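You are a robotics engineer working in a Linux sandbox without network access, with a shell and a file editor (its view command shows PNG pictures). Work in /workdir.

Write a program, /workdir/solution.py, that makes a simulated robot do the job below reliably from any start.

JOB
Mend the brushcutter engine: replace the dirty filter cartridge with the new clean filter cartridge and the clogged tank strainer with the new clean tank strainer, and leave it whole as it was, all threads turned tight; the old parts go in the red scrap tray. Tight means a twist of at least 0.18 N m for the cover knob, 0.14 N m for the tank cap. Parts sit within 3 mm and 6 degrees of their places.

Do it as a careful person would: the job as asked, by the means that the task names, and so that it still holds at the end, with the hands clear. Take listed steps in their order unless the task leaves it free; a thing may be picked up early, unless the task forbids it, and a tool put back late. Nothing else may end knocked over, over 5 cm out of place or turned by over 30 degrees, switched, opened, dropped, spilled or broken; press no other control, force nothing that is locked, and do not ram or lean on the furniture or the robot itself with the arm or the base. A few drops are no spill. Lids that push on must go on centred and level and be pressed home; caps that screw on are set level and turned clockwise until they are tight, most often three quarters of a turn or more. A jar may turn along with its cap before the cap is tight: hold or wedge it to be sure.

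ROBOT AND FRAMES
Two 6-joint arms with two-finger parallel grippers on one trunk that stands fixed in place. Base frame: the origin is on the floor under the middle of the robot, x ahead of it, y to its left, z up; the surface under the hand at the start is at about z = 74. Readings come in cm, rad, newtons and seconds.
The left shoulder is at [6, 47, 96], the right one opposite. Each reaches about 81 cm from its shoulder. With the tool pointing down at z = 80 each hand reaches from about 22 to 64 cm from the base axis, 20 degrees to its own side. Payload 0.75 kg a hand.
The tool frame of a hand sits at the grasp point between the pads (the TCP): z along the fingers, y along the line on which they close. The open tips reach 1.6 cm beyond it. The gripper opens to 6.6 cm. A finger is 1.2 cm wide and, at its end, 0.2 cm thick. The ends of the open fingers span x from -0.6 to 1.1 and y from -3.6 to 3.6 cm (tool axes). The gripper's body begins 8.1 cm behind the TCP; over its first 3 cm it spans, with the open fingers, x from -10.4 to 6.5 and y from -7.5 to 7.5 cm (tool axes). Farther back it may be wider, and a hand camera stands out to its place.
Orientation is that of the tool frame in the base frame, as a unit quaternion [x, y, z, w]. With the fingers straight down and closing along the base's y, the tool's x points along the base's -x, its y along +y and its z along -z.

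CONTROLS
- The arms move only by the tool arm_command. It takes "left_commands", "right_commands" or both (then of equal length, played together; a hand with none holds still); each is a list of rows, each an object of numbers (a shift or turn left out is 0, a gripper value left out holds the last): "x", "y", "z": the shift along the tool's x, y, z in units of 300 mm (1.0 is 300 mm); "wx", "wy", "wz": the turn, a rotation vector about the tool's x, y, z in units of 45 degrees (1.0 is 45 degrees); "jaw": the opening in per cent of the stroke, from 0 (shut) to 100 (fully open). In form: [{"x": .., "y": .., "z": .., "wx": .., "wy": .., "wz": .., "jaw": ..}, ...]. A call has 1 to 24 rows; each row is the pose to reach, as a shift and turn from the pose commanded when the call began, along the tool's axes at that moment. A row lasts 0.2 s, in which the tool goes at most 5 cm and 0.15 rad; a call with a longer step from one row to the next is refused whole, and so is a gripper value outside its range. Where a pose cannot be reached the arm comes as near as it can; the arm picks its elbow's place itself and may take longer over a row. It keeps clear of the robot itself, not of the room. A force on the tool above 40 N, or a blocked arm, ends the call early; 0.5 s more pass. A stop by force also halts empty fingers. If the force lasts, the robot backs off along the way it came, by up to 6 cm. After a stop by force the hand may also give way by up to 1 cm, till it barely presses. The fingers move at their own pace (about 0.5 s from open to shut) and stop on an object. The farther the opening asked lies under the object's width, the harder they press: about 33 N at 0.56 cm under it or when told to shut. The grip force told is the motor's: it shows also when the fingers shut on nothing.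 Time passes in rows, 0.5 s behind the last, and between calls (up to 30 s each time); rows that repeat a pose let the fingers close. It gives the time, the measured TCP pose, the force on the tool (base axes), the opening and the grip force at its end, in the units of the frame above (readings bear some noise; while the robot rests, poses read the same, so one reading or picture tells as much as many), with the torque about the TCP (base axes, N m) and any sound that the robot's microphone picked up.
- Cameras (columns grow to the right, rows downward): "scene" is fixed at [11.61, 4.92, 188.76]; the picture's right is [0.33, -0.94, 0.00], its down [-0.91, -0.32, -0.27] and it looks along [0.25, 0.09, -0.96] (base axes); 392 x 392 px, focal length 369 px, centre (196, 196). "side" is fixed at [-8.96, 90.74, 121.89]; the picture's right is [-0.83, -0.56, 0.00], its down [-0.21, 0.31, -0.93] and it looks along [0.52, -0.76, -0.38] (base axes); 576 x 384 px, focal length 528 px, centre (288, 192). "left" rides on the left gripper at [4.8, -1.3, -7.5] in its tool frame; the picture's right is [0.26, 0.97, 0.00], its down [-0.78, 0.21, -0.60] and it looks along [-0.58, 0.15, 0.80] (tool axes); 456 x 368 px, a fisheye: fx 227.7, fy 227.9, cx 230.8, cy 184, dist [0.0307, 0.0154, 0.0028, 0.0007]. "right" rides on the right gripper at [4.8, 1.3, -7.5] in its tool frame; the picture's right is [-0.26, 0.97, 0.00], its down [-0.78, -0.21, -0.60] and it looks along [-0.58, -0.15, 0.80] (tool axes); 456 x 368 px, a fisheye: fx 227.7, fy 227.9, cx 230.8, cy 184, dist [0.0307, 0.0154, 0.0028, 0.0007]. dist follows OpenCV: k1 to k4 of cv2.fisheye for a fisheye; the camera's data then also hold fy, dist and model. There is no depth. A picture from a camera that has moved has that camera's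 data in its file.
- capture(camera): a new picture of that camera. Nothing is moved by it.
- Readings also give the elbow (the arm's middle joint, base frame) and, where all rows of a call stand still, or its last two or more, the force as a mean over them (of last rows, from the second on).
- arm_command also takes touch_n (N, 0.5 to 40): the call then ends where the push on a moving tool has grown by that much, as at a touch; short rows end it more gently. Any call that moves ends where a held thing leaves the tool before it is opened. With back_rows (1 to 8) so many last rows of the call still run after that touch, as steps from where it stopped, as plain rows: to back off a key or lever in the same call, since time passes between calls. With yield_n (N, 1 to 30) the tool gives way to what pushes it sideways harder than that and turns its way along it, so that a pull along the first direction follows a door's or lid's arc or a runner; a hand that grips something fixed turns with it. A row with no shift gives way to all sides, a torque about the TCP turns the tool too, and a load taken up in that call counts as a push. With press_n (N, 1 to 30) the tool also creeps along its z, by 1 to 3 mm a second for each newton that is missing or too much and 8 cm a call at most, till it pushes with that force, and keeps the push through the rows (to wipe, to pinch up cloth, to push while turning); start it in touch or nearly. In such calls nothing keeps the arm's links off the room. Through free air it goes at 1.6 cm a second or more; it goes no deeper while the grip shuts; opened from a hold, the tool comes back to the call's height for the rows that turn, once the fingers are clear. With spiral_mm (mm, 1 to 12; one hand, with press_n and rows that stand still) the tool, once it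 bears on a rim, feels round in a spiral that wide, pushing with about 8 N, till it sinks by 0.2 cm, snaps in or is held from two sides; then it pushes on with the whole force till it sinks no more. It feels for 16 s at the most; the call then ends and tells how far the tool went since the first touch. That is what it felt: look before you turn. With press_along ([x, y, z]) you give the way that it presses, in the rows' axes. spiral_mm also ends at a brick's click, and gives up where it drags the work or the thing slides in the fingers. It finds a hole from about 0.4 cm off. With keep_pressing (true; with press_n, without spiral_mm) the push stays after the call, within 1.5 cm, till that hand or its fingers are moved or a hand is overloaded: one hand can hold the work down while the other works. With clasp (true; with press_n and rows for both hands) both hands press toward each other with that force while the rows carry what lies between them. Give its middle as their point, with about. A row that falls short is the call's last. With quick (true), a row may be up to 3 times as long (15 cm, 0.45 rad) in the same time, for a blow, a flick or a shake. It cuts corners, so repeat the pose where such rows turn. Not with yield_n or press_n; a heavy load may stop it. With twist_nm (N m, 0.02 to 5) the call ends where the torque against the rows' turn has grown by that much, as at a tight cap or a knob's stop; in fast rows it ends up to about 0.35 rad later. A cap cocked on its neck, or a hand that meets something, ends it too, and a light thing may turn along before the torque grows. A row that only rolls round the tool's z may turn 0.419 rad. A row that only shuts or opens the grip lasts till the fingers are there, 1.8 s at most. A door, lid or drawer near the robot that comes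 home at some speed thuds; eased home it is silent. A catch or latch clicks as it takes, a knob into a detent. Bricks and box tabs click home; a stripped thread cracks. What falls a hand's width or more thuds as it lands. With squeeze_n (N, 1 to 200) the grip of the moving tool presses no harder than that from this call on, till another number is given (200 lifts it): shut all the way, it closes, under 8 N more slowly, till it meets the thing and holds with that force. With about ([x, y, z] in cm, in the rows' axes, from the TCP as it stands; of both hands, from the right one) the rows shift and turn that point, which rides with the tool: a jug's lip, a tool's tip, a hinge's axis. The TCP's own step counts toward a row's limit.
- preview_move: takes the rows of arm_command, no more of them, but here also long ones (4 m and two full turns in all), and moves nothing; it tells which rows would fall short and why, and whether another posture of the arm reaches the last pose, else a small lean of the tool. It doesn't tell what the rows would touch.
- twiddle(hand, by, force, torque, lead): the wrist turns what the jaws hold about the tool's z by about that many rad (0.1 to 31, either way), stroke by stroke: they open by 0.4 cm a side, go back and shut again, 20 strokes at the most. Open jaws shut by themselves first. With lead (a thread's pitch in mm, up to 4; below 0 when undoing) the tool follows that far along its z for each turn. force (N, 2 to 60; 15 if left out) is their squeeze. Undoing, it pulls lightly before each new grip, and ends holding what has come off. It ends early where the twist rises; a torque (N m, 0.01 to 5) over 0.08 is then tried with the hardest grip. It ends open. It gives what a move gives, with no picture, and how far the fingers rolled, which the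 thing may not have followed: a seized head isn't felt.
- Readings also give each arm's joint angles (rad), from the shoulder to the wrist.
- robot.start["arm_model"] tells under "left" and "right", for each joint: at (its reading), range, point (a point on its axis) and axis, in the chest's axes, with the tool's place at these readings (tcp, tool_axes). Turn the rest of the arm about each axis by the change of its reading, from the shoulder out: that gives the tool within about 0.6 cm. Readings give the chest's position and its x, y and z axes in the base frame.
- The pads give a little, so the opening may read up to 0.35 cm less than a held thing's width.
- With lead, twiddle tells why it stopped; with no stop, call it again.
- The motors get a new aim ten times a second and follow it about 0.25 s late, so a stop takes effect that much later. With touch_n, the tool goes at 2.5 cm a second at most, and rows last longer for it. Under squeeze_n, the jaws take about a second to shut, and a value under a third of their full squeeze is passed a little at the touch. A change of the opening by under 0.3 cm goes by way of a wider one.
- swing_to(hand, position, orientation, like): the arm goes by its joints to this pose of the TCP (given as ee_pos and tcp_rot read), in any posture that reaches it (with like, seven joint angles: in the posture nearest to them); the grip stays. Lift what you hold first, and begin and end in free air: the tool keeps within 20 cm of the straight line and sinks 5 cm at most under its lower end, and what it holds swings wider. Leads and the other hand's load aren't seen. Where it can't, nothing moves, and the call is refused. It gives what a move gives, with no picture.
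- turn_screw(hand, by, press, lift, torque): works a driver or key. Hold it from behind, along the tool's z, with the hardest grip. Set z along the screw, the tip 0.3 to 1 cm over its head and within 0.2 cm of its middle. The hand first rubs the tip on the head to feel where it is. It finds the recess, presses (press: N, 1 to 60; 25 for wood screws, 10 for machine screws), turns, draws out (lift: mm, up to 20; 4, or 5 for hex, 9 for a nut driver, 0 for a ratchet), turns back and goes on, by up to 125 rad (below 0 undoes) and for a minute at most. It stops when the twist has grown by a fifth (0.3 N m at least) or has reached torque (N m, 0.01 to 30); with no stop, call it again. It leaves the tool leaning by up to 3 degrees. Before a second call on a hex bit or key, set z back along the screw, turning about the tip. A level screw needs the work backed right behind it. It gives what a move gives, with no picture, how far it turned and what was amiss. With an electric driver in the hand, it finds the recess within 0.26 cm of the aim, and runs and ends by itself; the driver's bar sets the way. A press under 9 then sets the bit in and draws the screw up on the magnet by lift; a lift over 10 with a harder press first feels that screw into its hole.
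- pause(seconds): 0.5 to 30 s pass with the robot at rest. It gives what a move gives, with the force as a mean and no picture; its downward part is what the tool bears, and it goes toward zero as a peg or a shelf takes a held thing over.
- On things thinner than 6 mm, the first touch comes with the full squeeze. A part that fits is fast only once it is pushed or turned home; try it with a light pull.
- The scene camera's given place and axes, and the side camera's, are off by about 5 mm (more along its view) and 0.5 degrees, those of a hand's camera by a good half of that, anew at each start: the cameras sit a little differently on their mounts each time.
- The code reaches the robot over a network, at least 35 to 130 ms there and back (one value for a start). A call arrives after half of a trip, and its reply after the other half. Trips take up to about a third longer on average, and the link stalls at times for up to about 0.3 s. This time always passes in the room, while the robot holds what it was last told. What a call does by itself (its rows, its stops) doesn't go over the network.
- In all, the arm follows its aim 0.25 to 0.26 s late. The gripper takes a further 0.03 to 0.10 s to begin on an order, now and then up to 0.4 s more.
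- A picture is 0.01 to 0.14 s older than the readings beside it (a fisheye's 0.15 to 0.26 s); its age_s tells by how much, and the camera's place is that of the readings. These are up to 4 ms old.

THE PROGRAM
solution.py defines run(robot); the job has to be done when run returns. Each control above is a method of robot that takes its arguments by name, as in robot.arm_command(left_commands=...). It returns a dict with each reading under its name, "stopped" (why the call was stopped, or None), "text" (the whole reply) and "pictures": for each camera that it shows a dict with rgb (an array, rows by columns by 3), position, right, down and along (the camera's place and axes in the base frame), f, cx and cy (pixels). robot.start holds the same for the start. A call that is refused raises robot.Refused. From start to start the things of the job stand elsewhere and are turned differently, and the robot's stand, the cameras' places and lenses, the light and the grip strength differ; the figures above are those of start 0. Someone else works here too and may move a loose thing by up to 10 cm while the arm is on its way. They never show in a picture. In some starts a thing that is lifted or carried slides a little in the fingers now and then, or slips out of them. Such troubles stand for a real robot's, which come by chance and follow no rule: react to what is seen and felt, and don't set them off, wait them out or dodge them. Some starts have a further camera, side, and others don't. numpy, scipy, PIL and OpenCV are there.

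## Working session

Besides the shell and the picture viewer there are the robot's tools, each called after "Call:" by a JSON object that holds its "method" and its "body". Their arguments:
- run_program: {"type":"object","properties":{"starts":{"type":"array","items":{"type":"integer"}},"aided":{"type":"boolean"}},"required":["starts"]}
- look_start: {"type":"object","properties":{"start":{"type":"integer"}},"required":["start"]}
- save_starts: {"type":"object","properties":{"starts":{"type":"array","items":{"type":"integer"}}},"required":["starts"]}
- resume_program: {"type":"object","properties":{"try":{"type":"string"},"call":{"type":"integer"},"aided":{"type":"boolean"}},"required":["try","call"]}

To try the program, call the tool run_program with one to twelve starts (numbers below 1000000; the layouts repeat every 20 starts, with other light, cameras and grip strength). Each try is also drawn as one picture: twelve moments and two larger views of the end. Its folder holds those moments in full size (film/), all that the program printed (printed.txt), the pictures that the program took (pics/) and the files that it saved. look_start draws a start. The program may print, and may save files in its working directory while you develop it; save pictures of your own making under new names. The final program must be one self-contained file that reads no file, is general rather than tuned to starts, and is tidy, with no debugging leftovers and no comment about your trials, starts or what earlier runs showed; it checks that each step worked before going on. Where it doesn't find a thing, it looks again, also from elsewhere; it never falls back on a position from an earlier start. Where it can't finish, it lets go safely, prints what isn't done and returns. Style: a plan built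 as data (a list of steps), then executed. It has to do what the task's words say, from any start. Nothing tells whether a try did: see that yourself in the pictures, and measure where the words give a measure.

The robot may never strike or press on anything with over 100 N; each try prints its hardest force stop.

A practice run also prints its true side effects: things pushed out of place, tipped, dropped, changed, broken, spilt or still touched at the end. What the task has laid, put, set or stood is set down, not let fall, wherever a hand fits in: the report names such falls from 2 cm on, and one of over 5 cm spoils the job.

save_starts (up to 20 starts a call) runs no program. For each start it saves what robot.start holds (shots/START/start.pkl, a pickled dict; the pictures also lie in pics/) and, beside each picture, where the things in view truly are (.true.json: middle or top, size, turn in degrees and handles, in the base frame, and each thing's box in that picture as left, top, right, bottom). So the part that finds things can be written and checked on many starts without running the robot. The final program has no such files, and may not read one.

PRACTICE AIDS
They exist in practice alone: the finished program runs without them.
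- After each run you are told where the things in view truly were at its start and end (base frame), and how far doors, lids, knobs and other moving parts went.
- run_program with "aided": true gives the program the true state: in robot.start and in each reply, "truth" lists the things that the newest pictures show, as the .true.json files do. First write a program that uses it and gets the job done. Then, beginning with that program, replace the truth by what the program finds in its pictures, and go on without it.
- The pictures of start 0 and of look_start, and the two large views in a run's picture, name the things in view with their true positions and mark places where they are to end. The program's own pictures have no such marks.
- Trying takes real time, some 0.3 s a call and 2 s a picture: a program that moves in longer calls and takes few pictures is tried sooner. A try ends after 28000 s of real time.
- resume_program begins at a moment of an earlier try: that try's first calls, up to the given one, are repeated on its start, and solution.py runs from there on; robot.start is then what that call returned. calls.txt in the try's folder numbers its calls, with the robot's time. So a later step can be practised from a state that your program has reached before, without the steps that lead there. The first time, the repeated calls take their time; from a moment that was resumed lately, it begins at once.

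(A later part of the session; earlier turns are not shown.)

```bash
cd /workdir && ls && ls src dev runs && cat src/00_head.py src/10_geom.py
```

```text
dev
pics
runs
shots
solution.py
src
start0
tmp
dev:
common.py
devlog.py
e1.py
e2.py
e3.py
e4.py
e5.py
e5b.py
evalcal.py
kin0.py
lib0.py
replay.py
sfm.py
sheet.py
vis0.py

runs:
002_start0
003_start0
003_start1
003_start2
003_start8
004_start0
005_start0
005_start4
006_start0
006_start12
006_start17
006_start3
006_start4
006_start7
006_start8
006_start9

src:
00_head.py
10_geom.py
20_arm.py
30_calib.py
"""Service the brushcutter engine: renew its filter cartridge and its tank strainer.

Lengths are in cm and angles in rad, in the base frame.
"""
from types import SimpleNamespace

import cv2
import numpy as np
from scipy.optimize import least_squares
from scipy.sparse import coo_matrix
from scipy.sparse.csgraph import connected_components
from scipy.spatial.transform import Rotation

BENCH = 74.0
STROKE = 6.6
REACH = 58.3
LINK_WEIGHTS = np.array([7.8, 7.4, 9.8])
SAG = np.radians([[0, -0.05, -0.8, 0, 0, 0], [0, -0.13, 0.11, -0.5, -0.5, 0]])
FRICTION = np.radians([[0.1, 0.19, 0.0, 0.14, 0.15, 0.15], [0, 0.07, 0.11, 0.4, 0.4, 0]])
ERROR_SPREAD = np.r_[np.radians([0.6, 0.5, 0.5, 2.2, 2.2, 2.2] + [0.25] * 3), [0.3] * 3, np.radians([0.4] * 3), [0.25] * 3]
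FINGER_SECTIONS = [(1.7, (-0.7, 0.7), (-0.1, 0.4)), (-2.5, (-0.7, 1.7), (-0.1, 2.2)), (-4.0, (-0.7, 2.5), (-0.1, 3.5)), (-7.0, (-0.7, 2.5), (-0.1, 4.5))]


# ---------------------------------------------------------------- geometry

UP = np.array([0.0, 0.0, 1.0])
DEG = np.pi / 180
FINGERS_DOWN = np.diag([-1.0, 1.0, -1.0])


class Failed(Exception):
    """A step did not work."""


def turn(vector):
    return Rotation.from_rotvec(vector).as_matrix()


def turn_vector(matrix):
    return Rotation.from_matrix(matrix).as_rotvec()


def orthonormal(matrix):
    u, _, v = np.linalg.svd(np.array(matrix, float))
    return u @ v


def length(v):
    return np.linalg.norm(v, axis=-1)


def unit(v):
    return v / length(v)[..., None]


def skew(v):
    return np.cross(np.eye(3), v[..., None, :])


def wrap(angle, period=2 * np.pi):
    return (angle + period / 2) % period - period / 2


class Pose:
    """A place p and axes R (columns) in an outer frame."""

    def __init__(self, p=(0, 0, 0), R=np.eye(3)):
        self.p, self.R = np.array(p, float), np.array(R, float)

    def __mul__(self, other):
        return Pose(self.p + self.R @ other.p, self.R @ other.R)

    def inverse(self):
        return Pose(-self.p @ self.R, self.R.T)

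    def outer(self, points):
        return np.asarray(points, float) @ self.R.T + self.p

    def inner(self, points):
        return (np.asarray(points, float) - self.p) @ self.R

    def shifted(self, by):
        return Pose(self.p + by, self.R)

    def raised(self, by):
        return self.shifted(by * UP)

    def turned(self, vector, about):
        R = turn(vector)
        return Pose(about + R @ (self.p - about), R @ self.R)

    def toward(self, other, share):
        return Pose(self.p + share * (other.p - self.p), turn(share * turn_vector(other.R @ self.R.T)) @ self.R)

    def error_to(self, other):
        return np.r_[other.p - self.p, turn_vector(other.R @ self.R.T)]

    @property
    def yaw(self):
        return np.arctan2(self.R[1, 0], self.R[0, 0])


class Picture:
    """An image with its lens and the pose of its camera."""

    def __init__(self, data, arm=None):
        self.rgb = np.ascontiguousarray(data["rgb"], np.uint8)
        self.colour = self.rgb.astype(np.float32)
        self.focal = np.array([data["f"], data.get("fy", data["f"])], float)
        self.middle = np.array([data["cx"], data["cy"]], float) - 0.5
        self.fisheye = np.r_[np.array(data["dist"])[::-1], 1.0] if data.get("model") == "fisheye" else None
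        self.told = Pose(data["position"], orthonormal([data["right"], data["down"], data["along"]]).T)
        self.pose, self.arm = self.told, arm
        self.clear = np.zeros(self.rgb.shape[:2], np.float32)
        self.clear[2:-2, 2:-2] = 1
        if arm:
            self.joints = arm.chain.solve(self.told * arm.told_mount.inverse(), arm.joints)
            self.opening = arm.opening
            self.place()

    def place(self):
        """Set the camera where the arm's calibration puts it, and mask the fingers."""
        self.tool = self.arm.pose_at(self.joints)
        self.pose = self.tool * self.arm.mount
        rows, columns = np.indices(self.clear.shape)
        self.clear[2:-2, 2:-2] = (np.hypot(columns - self.middle[0], rows - self.middle[1]) < 1.08 * self.focal[0])[2:-2, 2:-2]
        for sign in (-1, 1):
            corners = [(x, sign * (self.opening / 2 + y), z) for z, xs, ys in FINGER_SECTIONS for x in xs for y in ys]
            pixels = self.lens(self.arm.mount.inner(corners)).round().astype(np.int32)
            for first in range(0, len(pixels) - 4, 4):
                cv2.fillConvexPoly(self.clear, cv2.convexHull(pixels[first:first + 8]), 0)

    def lens(self, points):
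        """Pixels of points given in the camera's frame."""
        if self.fisheye is None:
            return points[..., :2] / np.maximum(points[..., 2:], 1e-3) * self.focal + self.middle
        off_axis = length(points[..., :2]) + 1e-12
        angle = np.arctan2(off_axis, points[..., 2])
        stretch = angle * np.polyval(self.fisheye, angle ** 2) / off_axis
        return points[..., :2] * stretch[..., None] * self.focal + self.middle

    def pixels(self, points):
        return self.lens(self.pose.inner(points))

    def sample(self, image, pixels):
        grid = np.clip(pixels, -9, 9999).astype(np.float32)
        if grid.ndim == 2:
            return self.sample(image, grid[None])[0]
        return cv2.remap(image, grid[..., 0], grid[..., 1], cv2.INTER_LINEAR)
```

```bash
cd /workdir && cat src/20_arm.py
```

```text
# ---------------------------------------------------------------- arms

class Chain:
    """The nominal kinematics of an arm's six moving joints."""

    MOVING = [0, 1, 3, 4, 5, 6]

    def __init__(self, model, chest):
        self.at = np.array(model["at"])[self.MOVING]
        self.range = np.array(model["range"])[self.MOVING]
        self.points = chest.outer(model["point"])[self.MOVING]
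        self.axes = unit(np.array(model["axis"])[self.MOVING] @ chest.R.T)
        self.tool = chest * Pose(model["tcp"], orthonormal(model["tool_axes"]).T)

    def frames(self, joints):
        """The tool's pose, and a point on and the direction of each joint's axis."""
        moved, points, axes = Pose(), [], []
        for point, axis, R in zip(self.points, self.axes, turn(self.axes * (joints - self.at)[:, None])):
            points.append(moved.outer(point))
            axes.append(moved.R @ axis)
            moved = moved * Pose(point - R @ point, R)
        return moved * self.tool, np.array(points), np.array(axes)

    def pose(self, joints):
        return self.frames(joints)[0]

    def jacobian(self, joints):
        pose, points, axes = self.frames(joints)
        return pose, np.vstack([np.cross(axes, pose.p - points).T, axes.T])

    def solve(self, goal, joints):
        joints = np.array(joints, float)
        for _ in range(40):
            pose, J = self.jacobian(joints)
            error = pose.error_to(goal)
            if abs(error).max() < 1e-5:
                break
            step = np.linalg.solve(J.T @ J + 1e-5 * np.eye(6), J.T @ error)
            joints += step / max(1.0, abs(step).max() / 0.3)
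        return joints

    def slack(self, joints):
        """How far a command must lead each joint: for its sag, and either way for its friction."""
        pose, points, axes = self.frames(joints)
        centres = np.array([points[1:3].mean(0), (points[2] + points[4]) / 2, points[4] + 9 * pose.R[:, 2]])
        moments = np.cross(centres[None] - points[:, None], -np.outer(LINK_WEIGHTS, UP) / 100)
        load = np.array([moments[j, first:].sum(0) @ axes[j] for j, first in enumerate((0, 0, 1, 2, 2, 2))])
        return SAG[0] + SAG[1] * load, FRICTION[0] + FRICTION[1] * abs(load)


class Arm:
    """One arm: its calibration, its readings and moves that allow for sag and friction."""

    def __init__(self, robot, side):
        self.robot, self.side, start = robot, side, robot.start
        self.chain = Chain(start["arm_model"][side], Pose(start["chest position"], orthonormal(start["chest axes"]).T))
        self.shoulder = self.chain.points[1]
        self.hand_length = length(self.chain.tool.p - self.chain.points[4])
        self.told_mount = self.chain.tool.inverse() * Picture(start["pictures"][side]).told
        self.calibrate(np.zeros(len(ERROR_SPREAD)))
        self.read(start)
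        self.play = np.zeros(6)
        self.command = self.expected_command()

    def calibrate(self, errors):
        """Errors: six joint offsets, the camera's turn and shift, the arm base's turn and shift."""
        self.errors = errors
        self.mount = self.told_mount.turned(errors[6:9], self.told_mount.p).shifted(errors[9:12])
        self.base = Pose().turned(errors[12:15], self.shoulder).shifted(errors[15:18])

    def camera_jacobian(self, joints):
        """The camera's turn and shift for a change in each of the errors."""
        tool, points, axes = self.chain.frames(joints + self.errors[:6])
        eye, none, one = tool.outer(self.mount.p), np.zeros((3, 3)), np.eye(3)
        return np.block([[axes.T, tool.R, none, one, none],
                         [np.cross(axes, eye - points).T, none, tool.R, skew(self.shoulder - eye), one]])

    def pose_at(self, joints):
        return self.base * self.chain.pose(joints + self.errors[:6])

    @property
    def pose(self):
        return self.pose_at(self.joints)

    def joints_for(self, pose, near):
        return self.chain.solve(self.base.inverse() * pose, near + self.errors[:6]) - self.errors[:6]

    def stretch(self, pose):
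        """The distance from the shoulder to the wrist."""
        return length(pose.p - self.hand_length * pose.R[:, 2] - self.base.outer(self.shoulder))

    def aimed(self, point, lean=0.0, swivel=0.0):
        """Tool axes that point down, lean away from the shoulder and are then swivelled about the vertical."""
        out = np.asarray(point) - self.shoulder
        return turn((np.arctan2(out[1], out[0]) + swivel) * UP) @ turn([0, -lean, 0]) @ FINGERS_DOWN

    def read(self, reply):
        def value(name):
            return np.array(reply[f"{self.side}_{name}"], float)

        joints = value("joint angles")[Chain.MOVING]
        pose, J = self.chain.jacobian(joints)
        self.joints = joints + J[:3].T @ np.linalg.solve(J[:3] @ J[:3].T + 100 * np.eye(3), value("ee_pos") - pose.p)
        self.opening, self.grip_force = float(value("grip_width")), float(value("finger_force"))
        self.force, self.torque = value("contact_force"), value("torque")

    def look(self):
        return Picture(self.robot.capture(camera=self.side)["pictures"][self.side], self)

    def expected_command(self):
        sag, friction = self.chain.slack(self.joints)
        return self.chain.pose(self.joints + sag + friction * self.play)

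    def send(self, commands, jaw=None, **options):
        """Play commanded poses; returns why the robot stopped, or None."""
        rows = []
        for command in commands:
            step = self.command.inverse() * command
            values = np.r_[step.p / 30, turn_vector(step.R) / (np.pi / 4)]
            rows.append(dict(zip(("x", "y", "z", "wx", "wy", "wz"), values.tolist())))
            if jaw is not None:
                rows[-1]["jaw"] = float(np.clip(100 * jaw / STROKE, 0, 100))
        reply = self.robot.arm_command(**{self.side + "_commands": rows}, **options)
        self.read(reply)
        self.command = self.chain.pose(self.joints) if reply["stopped"] else commands[-1]
        return reply["stopped"]

    def follow(self, path, rest=0, **options):
        """Lead the tool through the poses of a path, one to a row."""
        joints, track = self.joints, []
        for pose in path:
            joints = self.joints_for(pose, joints)
            track.append(joints)
        commands, last, before = [], self.command, self.joints
        limit = np.array([4.8, 0.145]) * (3 if options.get("quick") else 1)
        for joints in track:
            self.play = np.clip(self.play + (joints - before) / (0.08 * DEG), -1, 1)
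            sag, friction = self.chain.slack(joints)
            command = self.chain.pose(joints + sag + friction * self.play)
            parts = int(max(length(last.error_to(command).reshape(2, 3)) / limit)) + 1
            commands += [last.toward(command, (k + 1) / parts) for k in range(parts)]
            last, before = command, joints
        commands += [last] * rest
        for chunk in np.array_split(np.array(commands), -(-len(commands) // 24)):
            stopped = self.send(list(chunk), **options)
            if stopped:
                return stopped
        return None

    def line(self, *goals, step=3.5, swing=0.12):
        """Poses on the straight lines from the tool through the goals."""
        path, start = [], self.pose
        for goal in goals:
            parts = int(max(length(start.error_to(goal).reshape(2, 3)) / (step, swing))) + 1
            path += [start.toward(goal, (k + 1) / parts) for k in range(parts)]
            start = goal
        return path

    def move(self, *goals, step=3.5, swing=0.12, **options):
        """Move through free air, and learn from the result where the command stands."""
        stopped = self.follow(self.line(*goals, step=step, swing=swing), **options)
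        if stopped:
            raise Failed(f"the {self.side} arm was stopped: {stopped}")
        expected = self.expected_command()
        self.command = Pose(self.command.toward(expected, 0.7).p, self.command.toward(expected, 0.3).R)

    def settle(self, goal, within=0.08, point=(0, 0, 0), tries=5):
        """Correct until a point of the tool's frame is where the goal puts it."""
        for _ in range(tries):
            miss = goal.outer(point) - self.pose.outer(point)
            if length(miss * (1, 1, 0.5)) < within:
                return
            self.move(goal)

    def jaws(self, opening, force=None):
        options = {} if force is None else {"squeeze_n": force}
        self.send([self.command], jaw=opening, **options)
```

```bash
cd /workdir && cat src/30_calib.py dev/devlog.py dev/e5.py dev/e5b.py dev/replay.py dev/vis0.py
```

```text
# ---------------------------------------------------------------- self-calibration

def features(picture):
    """SIFT features of the picture as a camera looking straight down would see it."""
    half, focal = 330, 200.0
    grid = np.indices((2 * half + 1,) * 2).transpose(1, 2, 0)
    pixels = picture.lens(np.dstack([(grid - half) / focal, -np.ones(grid.shape[:2])]) @ picture.pose.R)
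    grey = cv2.cvtColor(picture.sample(picture.rgb, pixels), cv2.COLOR_RGB2GRAY)
    clear = picture.sample(cv2.erode(picture.clear, np.ones((15, 15))), pixels) > 0.99
    points, codes = cv2.SIFT_create(contrastThreshold=0.006).detectAndCompute(grey, clear.astype(np.uint8))
    keep = [k for k, point in enumerate(points) if point.size < 9]
    places = np.array([points[k].pt[::-1] for k in keep]).reshape(-1, 2) - 0.25
    flat = (places - half) / focal
    return SimpleNamespace(flat=flat, rays=unit(np.c_[flat, -np.ones(len(flat))]) @ picture.pose.R,
                           codes=codes[keep] if keep else [], angles=np.array([points[k].angle for k in keep]))


def matches(a, b):
    """Pairs of features that look alike and agree with one motion of the camera."""
    if min(len(a.codes), len(b.codes)) < 12:
        return []
    pairs = np.array([(m.queryIdx, m.trainIdx) for m, other in cv2.BFMatcher().knnMatch(a.codes, b.codes, 2)
                      if m.distance < 0.75 * other.distance
                      and abs(wrap(a.angles[m.queryIdx] - b.angles[m.trainIdx], 360)) < 25])
    if len(pairs) < 12:
        return []
    _, good = cv2.findEssentialMat(a.flat[pairs[:, 0]], b.flat[pairs[:, 1]], np.eye(3), cv2.RANSAC, 0.999, 0.0035)
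    return pairs[good.ravel() > 0] if good is not None and good.sum() >= 10 else []


def tracks(pictures):
    """Sightings of the same spots from several places: picture numbers, spot numbers and rays."""
    found = [features(picture) for picture in pictures]
    first = np.cumsum([0] + [len(f.flat) for f in found])
    links = np.array([(first[i] + m, first[j] + n) for i in range(len(found)) for j in range(i)
                      for m, n in matches(found[i], found[j])]).reshape(-1, 2)
    _, label = connected_components(coo_matrix((np.ones(len(links)), links.T), (first[-1],) * 2), directed=False)
    view = np.repeat(np.arange(len(found)), np.diff(first))
    eyes = np.array([picture.pose.p for picture in pictures])
    keep = np.zeros(len(label), bool)
    for spot in np.flatnonzero(np.bincount(label) >= 2):
        views = view[label == spot]
        keep[label == spot] = len(set(views)) == len(views) and np.ptp(eyes[views], axis=0).max() > 3
    return view[keep], np.unique(label[keep], return_inverse=True)[1], np.vstack([f.rays for f in found])[keep]


def calibrate(arms, pictures):
    """Find both arms' errors by bundle adjustment, with the bench top as the level.

    Returns the spots that were seen and the remaining doubt about the hands' tilt (rad).
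    """
    view, spot, rays = tracks(pictures)
    if len(view) < 100:
        return np.zeros((0, 3)), np.inf
    size, count = len(ERROR_SPREAD), spot.max() + 1
    prior = np.tile(ERROR_SPREAD ** -2.0, len(arms))

    def summed(values):
        total = np.zeros((count,) + values.shape[1:])
        np.add.at(total, spot, values)
        return total

    spots = None
    for step in range(50):
        poses = [p.arm.pose_at(p.joints) * p.arm.mount for p in pictures]
        eyes = np.array([pose.p for pose in poses])[view]
        seen = np.einsum("nij,nj->ni", np.array([pose.R for pose in poses])[view], rays)
        if spots is None:
            spots = summed(eyes + seen * ((BENCH + 3 - eyes[:, 2]) / seen[:, 2])[:, None]) / np.bincount(spot)[:, None]
        twists = np.zeros((len(pictures), 6, len(prior)))
        for twist, picture in zip(twists, pictures):
            first = arms.index(picture.arm) * size
            twist[:, first:first + size] = picture.arm.camera_jacobian(picture.joints)
        way = unit(spots[spot] - eyes)
        noise = max(0.4, 20 * 0.8 ** step) / pictures[0].focal[0]
        weight = 1 / np.hypot(noise, length(way - seen))[:, None, None]
        miss = (way - seen)[:, :, None] * weight
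        by_spot = (np.eye(3) - way[:, :, None] * way[:, None]) / length(spots[spot] - eyes)[:, None, None] * weight
        by_error = np.concatenate([skew(seen) * weight, -by_spot], 2) @ twists[view]
        normal = summed(by_spot @ by_spot) + 0.01 * np.eye(3)
        pull, coupling = summed(by_spot @ miss), summed(by_spot @ by_error)
        doubt = np.sqrt(np.linalg.inv(normal)[:, 2, 2])
        if step >= 22:
            height = spots[:, 2] - BENCH
            free_height = height - np.linalg.solve(normal, pull)[:, 2, 0]
            band = np.hypot(max(0.1, 0.8 * 0.88 ** (step - 22)), doubt)
            on_bench = np.exp(-0.5 * (free_height / band) ** 2) * (doubt < 0.4) / band ** 2
            normal[:, 2, 2] += on_bench
            pull[:, 2, 0] += on_bench * height
        inverse = np.linalg.inv(normal)
        errors = np.concatenate([arm.errors for arm in arms])
        reduced = (np.einsum("nki,nkj->ij", by_error, by_error) + np.diag(prior)
                   - np.einsum("nki,nkj->ij", coupling, inverse @ coupling))
        slope = (by_error * miss).sum((0, 1)) + prior * errors - (coupling * (inverse @ pull)).sum((0, 1))
        change = -np.linalg.solve(reduced, slope)
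        spots -= np.clip((inverse @ (pull + coupling @ change[:, None]))[..., 0], -5, 5)
        for arm, own in zip(arms, (errors + change).reshape(-1, size)):
            arm.calibrate(own)
    for picture in pictures:
        picture.place()
    tilt = twists[:, :2] @ np.linalg.inv(reduced) @ twists[:, :2].transpose(0, 2, 1)
    sure = (summed(1.0 * (length(way - seen) < 2 * noise)) >= 3) & (doubt < 0.5)
    return spots[sure], np.sqrt(np.trace(tilt, axis1=1, axis2=2).max())



# ---- development harness
import pickle as _pk, time as _tm
np.set_printoptions(precision=2,suppress=True,linewidth=170)
_LOG=[]; TRUTH={}; _F=open('dev.txt','w'); NOW=[0,0]
def log(*a): print('[%d %.0fs]'%(len(_LOG)-1,NOW[0]),*[np.round(x,2) if isinstance(x,float) else x for x in a],file=_F,flush=True)
def tru(n):
    for k,t in TRUTH.items():
        if k.endswith(n) or k.startswith(n): return t
def T(n): return np.array(tru(n)['centre'],float)
def tr(n):
    t=tru(n); return (t['centre'],t['yaw'],t['tilt']) if t else None
class Spy:
    def __init__(s,r): s.r=r; s.start=r.start; s.Refused=r.Refused; s.note('start',{},r.start)
    def note(s,n,kw,o):
        _LOG.append((n,kw,o)); NOW[0]=o.get('t',NOW[0]); s.last=o
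        for t in o.get('truth',[]): TRUTH[t['name']]=t
        extra={k:v for k,v in o.items() if v is not None and not k.startswith(('left','right','chest')) and k not in('text','truth','pictures','t','taken','arm_model')}
        if extra: log('   !!',extra)
    def __getattr__(s,n):
        def f(**kw): o=getattr(s.r,n)(**kw); s.note(n,kw,o); return o
        return f
KEEP={}
_run=globals().get('run')
def run(robot):
    try: (globals().get('main') or _run)(Spy(robot))
    finally: _pk.dump(_LOG,open('log.pkl','wb')); _pk.dump(KEEP,open('keep.pkl','wb'))
SURVEY={'left':[((32,42,110),0,0),((44,34,100),0,70),((44,30,100),0,-70),((42,16,98),30,0),((30,16,108),0,-20),((44,8,99),25,30),((40,26,98),0,20),((28,48,106),0,0)],
 'right':[((34,-24,108),0,0),((36,-10,99),0,-70),((38,-10,99),0,70),((44,-4,98),32,0),((28,-2,104),0,0),((46,-12,100),10,25),((28,-48,106),0,0)]}
def reachable(arm,p,lean=0,sw=0):
    while arm.stretch(Pose(p,arm.aimed(p,lean,sw)))>REACH and lean<1: lean+=DEG
    return Pose(p,arm.aimed(p,lean,sw))
def survey(robot):
    arms=[Arm(robot,'left'),Arm(robot,'right')]; pics=[Picture(robot.start['pictures'][a.side],a) for a in arms]
    arms[1].move(reachable(arms[1],(28,-48,106)))
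    for a in arms:
        for p,l,s in SURVEY[a.side]:
            g=reachable(a,p,l*DEG,s*DEG); a.move(g,rest=2,swing=0.3,quick=True); pics.append(a.look()); log('sv',a.pose.error_to(g)*[1,1,1,57,57,57])
    t=_tm.process_time(); spots,doubt=calibrate(arms,pics); log('calib',len(spots),doubt/DEG,_tm.process_time()-t)
    for a in arms: log(a.errors/ERROR_SPREAD); KEEP[a.side]=a.errors
    KEEP['spots']=spots; KEEP['nsurvey']=len(_LOG)
    return arms,pics
def main(robot):
    (L,R),pics=survey(robot); robot.capture(camera='scene')
    def visit(a,n,views):
        c=T(n); c[2]=tru(n)['foot_top_z'][1]; a.move(reachable(a,[c[0],c[1],100]))
        for dz,l,s in views:
            g=reachable(a,c+dz*UP,l*DEG,s*DEG); a.move(g,step=2); e=[a.pose.error_to(g)[:3]]
            for k in range(3): a.move(g); e.append(a.pose.error_to(g)[:3])
            log(n,*e,a.pose.error_to(g)[3:]/DEG); a.look()
        a.move(reachable(a,[c[0],c[1],100]))
    visit(L,'clean tank strainer',[(9,0,0)]); visit(L,'clean filter cartridge',[(11,0,0)]); visit(L,'tank cap',[(3,0,0),(3,0,100),(3,0,-100),(3,30,0)])
    visit(L,'cover knob',[(4,30,0)]); L.move(reachable(L,(28,48,106))); visit(R,'cover knob',[(3,0,0),(3,35,-30),(3,35,30)])
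    for a in(L,R):
        for w in(5,3.3): a.jaws(w); a.send([a.command]); a.look()
import sys,pickle,glob,types
import numpy as np
np.set_printoptions(precision=2,suppress=True,linewidth=170)
exec(''.join(open(f).read() for f in sorted(glob.glob('/workdir/src/*.py'))))
def load(run,cal=True):
    L=pickle.load(open(run+'/log.pkl','rb')); keep=pickle.load(open(run+'/keep.pkl','rb'))
    r=SimpleNamespace(start=L[0][2]); arms={h:Arm(r,h) for h in('left','right')}; pics=[]; truth={}
    if cal:
        for h in arms: arms[h].calibrate(keep[h])
    for k,(n,kw,o) in enumerate(L):
        if 'left_ee_pos' in o:
            for a in arms.values(): a.read(o)
        for t in o.get('truth',[]): truth[t['name']]=t
        for c,p in o['pictures'].items():
            v=Picture(p,arms.get(c)); v.k=k; v.cam=c; v.truth=dict(truth); pics.append(v)
    return SimpleNamespace(L=L,arms=arms,pics=pics,hand=[p for p in pics if p.arm],truth=truth,keep=keep,at={p.k:p for p in pics})
import numpy as np, cv2
from scipy.spatial.transform import Rotation as Rot
from scipy.optimize import least_squares
class View:
    def __init__(s,p):
        s.p=p; s.rgb=np.asarray(p['rgb']); s.im=s.rgb.astype(np.float32)
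        u,_,v=np.linalg.svd(np.array([p['right'],p['down'],p['along']],float).T)
        s.R=u@v; s.P=np.array(p['position'],float); s.fish=p.get('model')=='fisheye'
        s.f=np.array([p['f'],p.get('fy',p['f'])]); s.c=np.array([p['cx'],p['cy']])-0.5
    def pc(s,Q):
        if s.fish:
            r=np.hypot(Q[...,0],Q[...,1])+1e-12; th=np.arctan2(r,Q[...,2]); k=s.p['dist']; t2=th*th
            return Q[...,:2]*(th*(1+t2*(k[0]+t2*(k[1]+t2*(k[2]+t2*k[3]))))/r)[...,None]*s.f+s.c
        return Q[...,:2]/Q[...,2:]*s.f+s.c
    def proj(s,X): return s.pc((np.asarray(X,float)-s.P)@s.R)
    def rc(s,uv):
        m=(np.asarray(uv,float)-s.c)/s.f; td=np.linalg.norm(m,axis=-1)+1e-12
        if s.fish:
            th=td.copy(); k=s.p['dist']
            for _ in range(12): t2=th*th; th=td/(1+t2*(k[0]+t2*(k[1]+t2*(k[2]+t2*k[3]))))
        else: th=np.arctan(td)
        return np.concatenate([m*(np.sin(th)/td)[...,None],np.cos(th)[...,None]],-1)
    def ray(s,uv): return s.rc(uv)@s.R.T
    def onz(s,uv,z):
        d=s.ray(uv); return s.P+d*((z-s.P[2])/d[...,2])[...,None]
    def samp(s,uv,im=None):
        uv=uv.astype(np.float32); return cv2.remap(s.im if im is None else im,uv[...,0],uv[...,1],cv2.INTER_LINEAR)
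    def top(s,c,half,res,im=None):
        a=np.arange(-half,half+1e-6,res); X,Y=np.meshgrid(c[0]+a,c[1]+a,indexing='ij')
        G=np.stack([X,Y,X*0+c[2]],-1); return s.samp(s.proj(G),im),G
def fingermask(h):
    m=np.ones((368,456),np.uint8)
    cv2.fillPoly(m,[np.array([[0,128],[100,110],[168,108],[168,145],[90,310],[50,368],[0,368]]),np.array([[305,146],[292,172],[320,368],[456,368],[456,222],[400,208]])],0)
    yy,xx=np.mgrid[:368,:456]; m[np.hypot(xx-230,yy-184)>245]=0
    m[:3]=0;m[-3:]=0;m[:,:3]=0;m[:,-3:]=0
    return m if h=='left' else np.roll(m[:,::-1],5,1).copy()
def ring(c,r,a): return np.asarray(c)+r*np.stack([np.cos(a),np.sin(a),0*a],-1)
def coarse(v,c,r,half,key,mask):
    res=r/14; T,G=v.top(c,half+r*1.4,res); M,_=v.top(c,half+r*1.4,res,mask.astype(np.float32))
    k=key(T).astype(np.float32); gx=cv2.Sobel(k,cv2.CV_32F,0,1)/8; gy=cv2.Sobel(k,cv2.CV_32F,1,0)/8
    n=np.hypot(gx,gy)+0.02; gx*=M/n; gy*=M/n; best=(-1,None)
    i,j=np.mgrid[-18:19,-18:19]; d=np.hypot(i,j)+1e-9
    for sc in (0.93,1,1.07):
        w=np.exp(-(d-14*sc)**2/0.8); w/=w.sum()
        S=-(cv2.filter2D(gx,-1,w*i/d,borderType=0)+cv2.filter2D(gy,-1,w*j/d,borderType=0))
        a=np.unravel_index(S.argmax(),S.shape)
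        if S[a]>best[0]: best=(S[a],v.P+(G[a]-v.P)/sc)
    return best
def refine(v,c,r,mask,N=72):
    a=np.arange(N)*2*np.pi/N; c=np.array(c,float)
    for w in (3,2,1.5):
        uv=v.proj(ring(c,r,a)); t=v.proj(ring(c,r,a+0.01))-uv; t/=np.linalg.norm(t,axis=1)[:,None]; n=np.c_[t[:,1],-t[:,0]]
        s=np.arange(-w,w+0.01,0.125); P=uv[:,None]+s[None,:,None]*n[:,None]
        g=sum(v.samp(P+(0.7*n+k*t)[:,None])-v.samp(P+(-0.7*n+k*t)[:,None]) for k in(-1,0,1))/3
        g=np.linalg.norm(g,axis=-1); i=g.argmax(1); gm=g.max(1)
        ww=np.clip(g-0.6*gm[:,None],0,None)*(abs(s[None]-s[i][:,None])<1.3); o=(ww*s).sum(1)/(ww.sum(1)+1e-9)
        E=uv+o[:,None]*n; ok=(i>0)&(i<len(s)-1)&(gm>10)&(v.samp(E[None],mask.astype(np.float32))[0]>0.99)
        if ok.sum()<N/3: return None
        f=lambda x:((v.proj(ring(x,r,a))-E)*n).sum(1)[ok]
        q=least_squares(f,c,loss='cauchy',f_scale=0.3); c=q.x
    return c,(abs(q.fun)<0.5).sum()/N,np.median(abs(q.fun))
KEY={'tank cap':lambda T:-T.mean(-1)/255,'clean filter cartridge':lambda T:(T[...,0]-T[...,2])/255,'clean tank strainer':lambda T:T[...,2]/255}
```

View /workdir/start0/pics/000_scene.png

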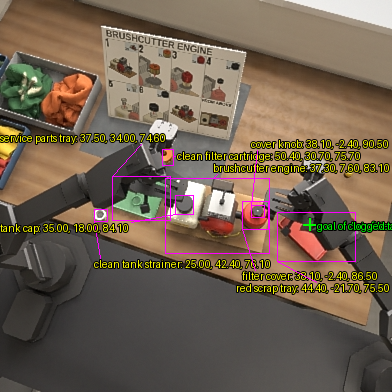

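View /workdir/start0/pics/000_side.png

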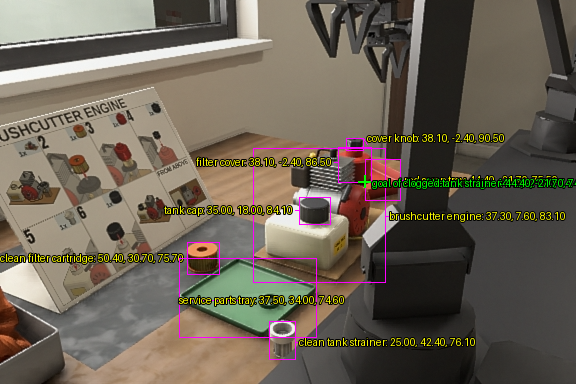

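```bash
cd /workdir && cat shots/0/pics/000_scene.true.json | head -c 3500; echo; ls runs/006_start0/pics | head -60; cat dev/sheet.py; cat runs/006_start0/dev.txt | head -60
```

```text
{"time_s": 0.0, "things": [{"name": "brushcutter engine", "centre": [37.3, 7.6, 83.1], "size": [31.0, 17.0, 18.3], "yaw": -86.0, "tilt": 0, "foot_top_z": [74.0, 92.3], "box": [165, 178, 269, 253]}, {"name": "clean filter cartridge", "centre": [50.4, 30.7, 75.7], "size": [5.4, 5.4, 3.4], "yaw": -38.0, "tilt": 0, "foot_top_z": [74.0, 77.4], "box": [162, 149, 173, 165]}, {"name": "clean tank strainer", "centre": [25.0, 42.4, 76.1], "size": [3.5, 3.5, 4.2], "yaw": 33.0, "tilt": 0, "foot_top_z": [74.0, 78.2], "box": [94, 209, 107, 221]}, {"name": "filter cover", "centre": [38.1, -2.4, 86.5], "size": [7.3, 7.3, 6.1], "yaw": -86.0, "tilt": 0, "foot_top_z": [83.5, 89.6], "box": [242, 201, 268, 229]}, {"name": "cover knob", "centre": [38.1, -2.4, 90.5], "size": [3.4, 3.4, 1.8], "yaw": -86.0, "tilt": 0, "foot_top_z": [89.6, 91.4], "box": [251, 205, 264, 217]}, {"name": "tank cap", "centre": [35.0, 18.0, 84.1], "size": [5.2, 5.2, 3.0], "yaw": -86.0, "tilt": 0, "foot_top_z": [82.6, 85.6], "box": [175, 195, 193, 214]}, {"name": "engine scrap", "top": [44.4, -21.7, 74.4], "size": [15.4, 17.4], "yaw": -117.0}, {"name": "red scrap tray", "centre": [44.4, -21.7, 75.5], "size": [16.0, 18.0, 3.0], "yaw": -117.0, "tilt": 0, "foot_top_z": [74.0, 77.0], "box": [277, 212, 355, 261]}, {"name": "service parts tray", "centre": [37.5, 34.0, 74.6], "size": [15.0, 17.0, 1.2], "yaw": -90.0, "tilt": 0, "foot_top_z": [74.0, 75.2], "box": [112, 176, 170, 220]}]}
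000_left.json
000_left.png
000_right.json
000_right.png
000_scene.json
000_scene.png
000_side.json
000_side.png
004_left.json
004_left.png
006_left.json
006_left.png
009_left.json
009_left.png
011_left.json
011_left.png
013_left.json
013_left.png
016_left.json
016_left.png
018_left.json
018_left.png
020_left.json
020_left.png
023_right.json
023_right.png
025_right.json
025_right.png
027_right.json
027_right.png
030_right.json
030_right.png
032_right.json
032_right.png
034_right.json
034_right.png
037_right.json
037_right.png
038_scene.json
038_scene.png
045_left.json
045_left.png
053_left.json
053_left.png
061_left.json
061_left.png
067_left.json
067_left.png
074_left.json
074_left.png
082_left.json
082_left.png
091_left.json
091_left.png
100_right.json
100_right.png
106_right.json
106_right.png
111_right.json
111_right.png
import sys,glob,cv2,numpy as np,os
def sheet(files,cols=4,k=1.0,out='tmp/a.png',crop=None):
    ims=[]
    for f in files:
        im=cv2.imread(f) if isinstance(f,str) else f
        if crop: im=im[crop[1]:crop[3],crop[0]:crop[2]]
        im=cv2.resize(im,None,fx=k,fy=k,interpolation=cv2.INTER_CUBIC if k>1 else cv2.INTER_AREA)
        if isinstance(f,str): cv2.putText(im,os.path.basename(f)[:-4],(5,15),0,0.5,(0,255,255),1)
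        ims.append(im)
    H=max(i.shape[0] for i in ims); W=max(i.shape[1] for i in ims)
    cols=min(cols,len(ims)); rows=-(-len(ims)//cols); S=np.zeros((rows*H,cols*W,3),np.uint8)
    for n,i in enumerate(ims): S[n//cols*H:n//cols*H+i.shape[0],n%cols*W:n%cols*W+i.shape[1]]=i
    cv2.imwrite(out,S)
if __name__=='__main__':
    sheet(sys.argv[3:],int(sys.argv[1]),float(sys.argv[2]))
[3 5s] sv [ 0.18  0.09  0.06 -0.34 -0.18 -0.09]
[5 8s] sv [-0.14 -0.02  0.13 -0.03 -0.26 -0.09]
[7 10s] sv [-0.03 -0.05 -0.04 -0.23  0.11 -0.16]
[9 12s] sv [ 0.03  0.14  0.1   0.04 -0.1   0.51]
[11 14s] sv [ 0.05 -0.01  0.01  0.05  0.14  0.04]
[13 17s] sv [-0.22  0.16 -0.22  0.25  0.31 -0.01]
[15 19s] sv [ 0.15 -0.24  0.1  -0.01 -0.24 -0.2 ]
[17 22s] sv [ 0.05  0.09 -0.01  0.02 -0.2   0.06]
[19 24s] sv [0.04 0.45 0.06 0.12 0.   0.24]
[21 26s] sv [-0.05 -0.1   0.21 -0.18  0.01  0.1 ]
[23 29s] sv [-0.06 -0.04 -0.07  0.21  0.15 -0.12]
[25 31s] sv [ 0.06  0.16  0.44  0.33 -0.35 -0.3 ]
[27 33s] sv [ 0.08 -0.23 -0.38  0.18  0.05  0.  ]
[29 36s] sv [-0.18  0.29  0.22  0.09  0.08  0.15]
[31 39s] sv [ 0.07 -0.34  0.01  0.13 -0.18  0.04]
[31 39s] calib 342 0.18 8.11
[31 39s] [ 0.22 -0.85 -0.52 -0.35  0.85  0.06  0.19  0.78  0.02 -0.8  -0.13  0.55  0.96  0.22 -0.15 -0.26  0.66 -1.06]
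[31 39s] [-0.79 -1.03  0.37  1.2   0.64  0.21 -1.09  0.33 -0.    0.42  0.5   0.89  0.42  1.25 -0.52  0.26 -0.67  1.92]
[37 53s] clean tank strainer [-0.18  0.08 -0.19] [-0.12  0.08  0.02] [-0.04 -0.09  0.1 ] [ 0.16 -0.01  0.03] [-0.43 -0.12 -0.24]
[44 60s] clean filter cartridge [-0.03  0.15 -0.28] [-0.    0.09  0.05] [0.1  0.06 0.14] [ 0.    0.04 -0.11] [0.15 0.24 0.05]
[51 67s] tank cap [-0.21  0.05 -0.27] [-0.13 -0.03 -0.07] [-0.05  0.03 -0.03] [0.13 0.06 0.16] [0.03 0.04 0.05]
[56 73s] tank cap [ 0.07 -0.05  0.09] [ 0.01 -0.05 -0.05] [-0.05  0.02 -0.09] [ 0.01 -0.02  0.08] [ 0.13  0.09 -0.55]
[61 88s] tank cap [ 0.   -0.3   0.11] [-0.05 -0.07  0.07] [-0.08 -0.21 -0.18] [-0.07 -0.26 -0.15] [ 2.02  0.36 82.42]
[67 103s] tank cap [ 0.43 -0.08 -1.21] [0.19 0.52 0.51] [ 0.34  0.37 -0.68] [0.27 0.51 0.2 ] [ 1.74 -0.12 20.66]
[74 111s] cover knob [0.66 0.45 0.09] [0.49 0.39 0.05] [0.15 0.08 0.09] [-0.05 -0.13  0.1 ] [ 0.18 -0.17  2.4 ]
[82 122s] cover knob [-0.03  0.16  0.04] [-0.2  -0.17 -0.  ] [0.04 0.03 0.12] [0.09 0.09 0.11] [ 0.42 -0.23  0.04]
[87 126s] cover knob [ 0.06 -0.1  -0.06] [-0.03 -0.02 -0.05] [ 0.02 -0.03 -0.03] [0.05 0.07 0.11] [ 0.13 -0.06  0.08]
[92 131s] cover knob [ 0.05 -0.12 -0.36] [ 0.02 -0.11 -0.36] [0.11 0.15 0.23] [-0.07  0.01  0.05] [ 0.2  -0.1  -0.08]
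```

```bash
cd /workdir && python dev/sheet.py 4 0.85 $(ls runs/006_start0/pics/*_{left,right}.png | sort | sed -n 3,18p)
```

```text
(no output)
```

View /workdir/tmp/a.png

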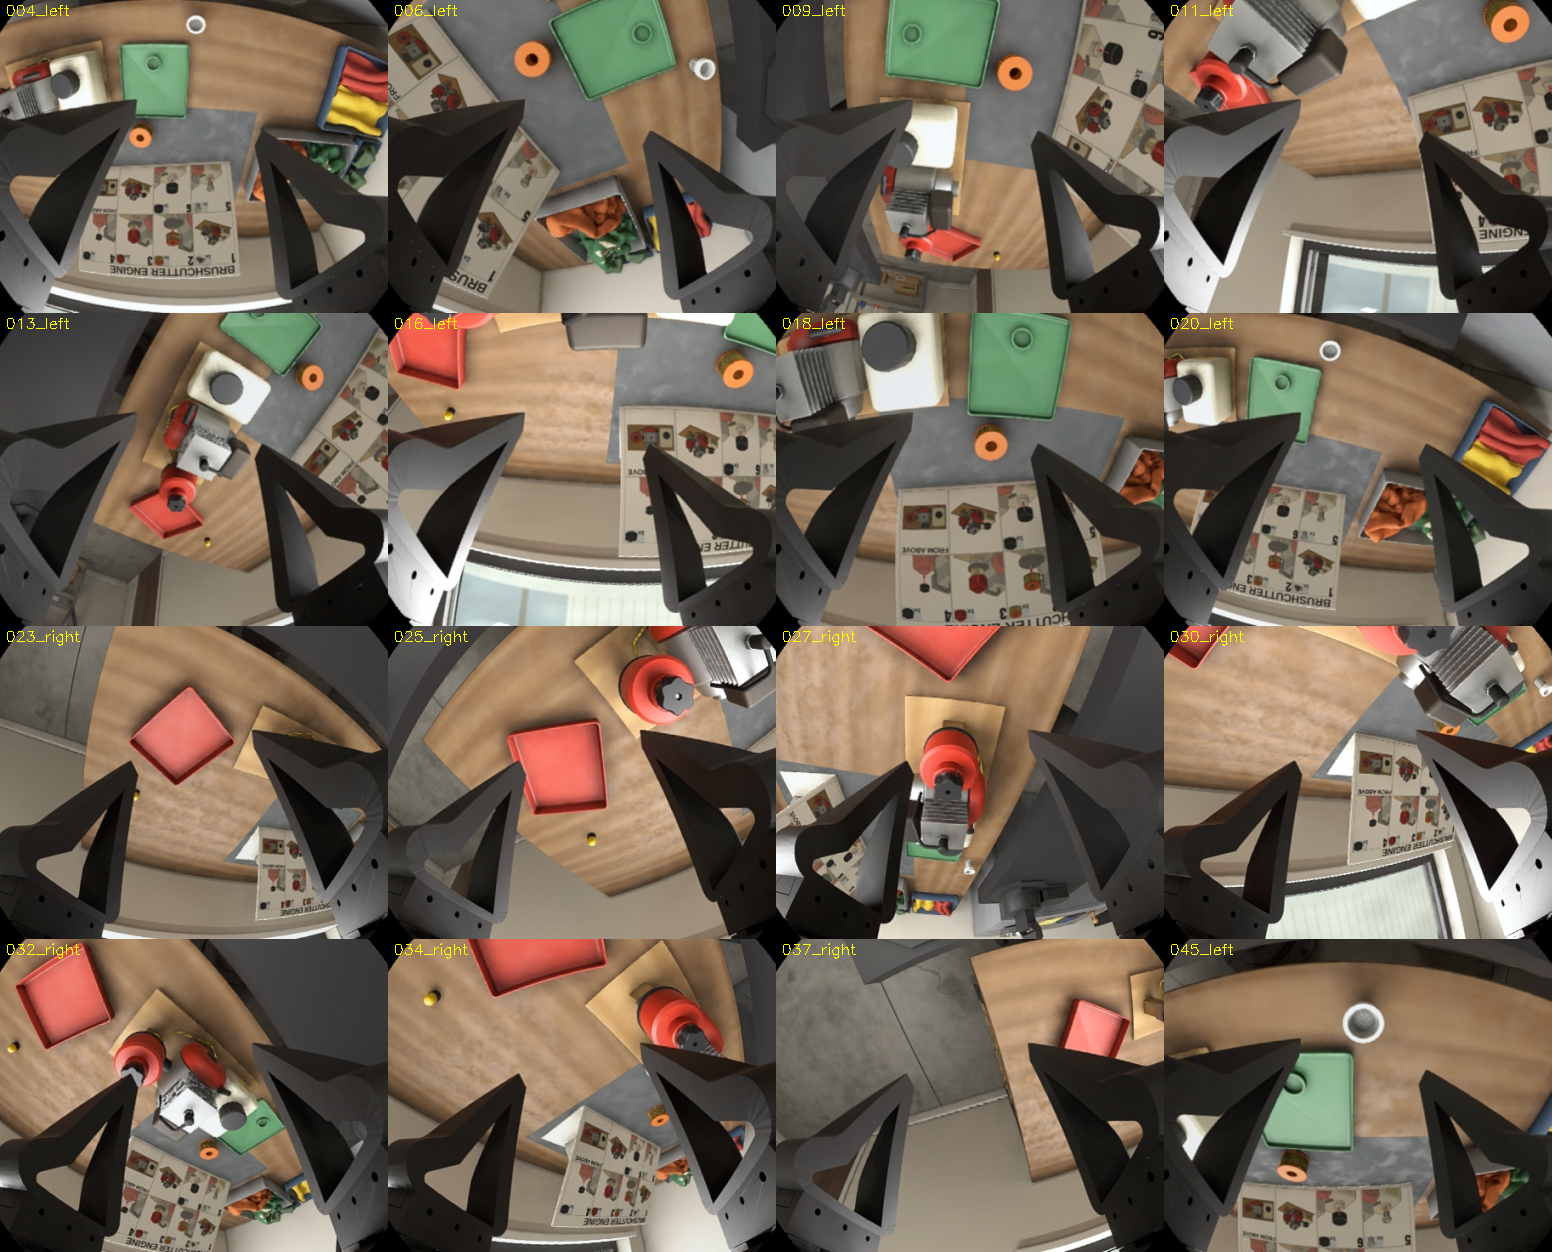

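```bash
cd /workdir && python dev/sheet.py 3 1.1 $(ls runs/006_start0/pics/*_{left,right}.png | sort | sed -n 19,30p)
```

```text
(no output)
```

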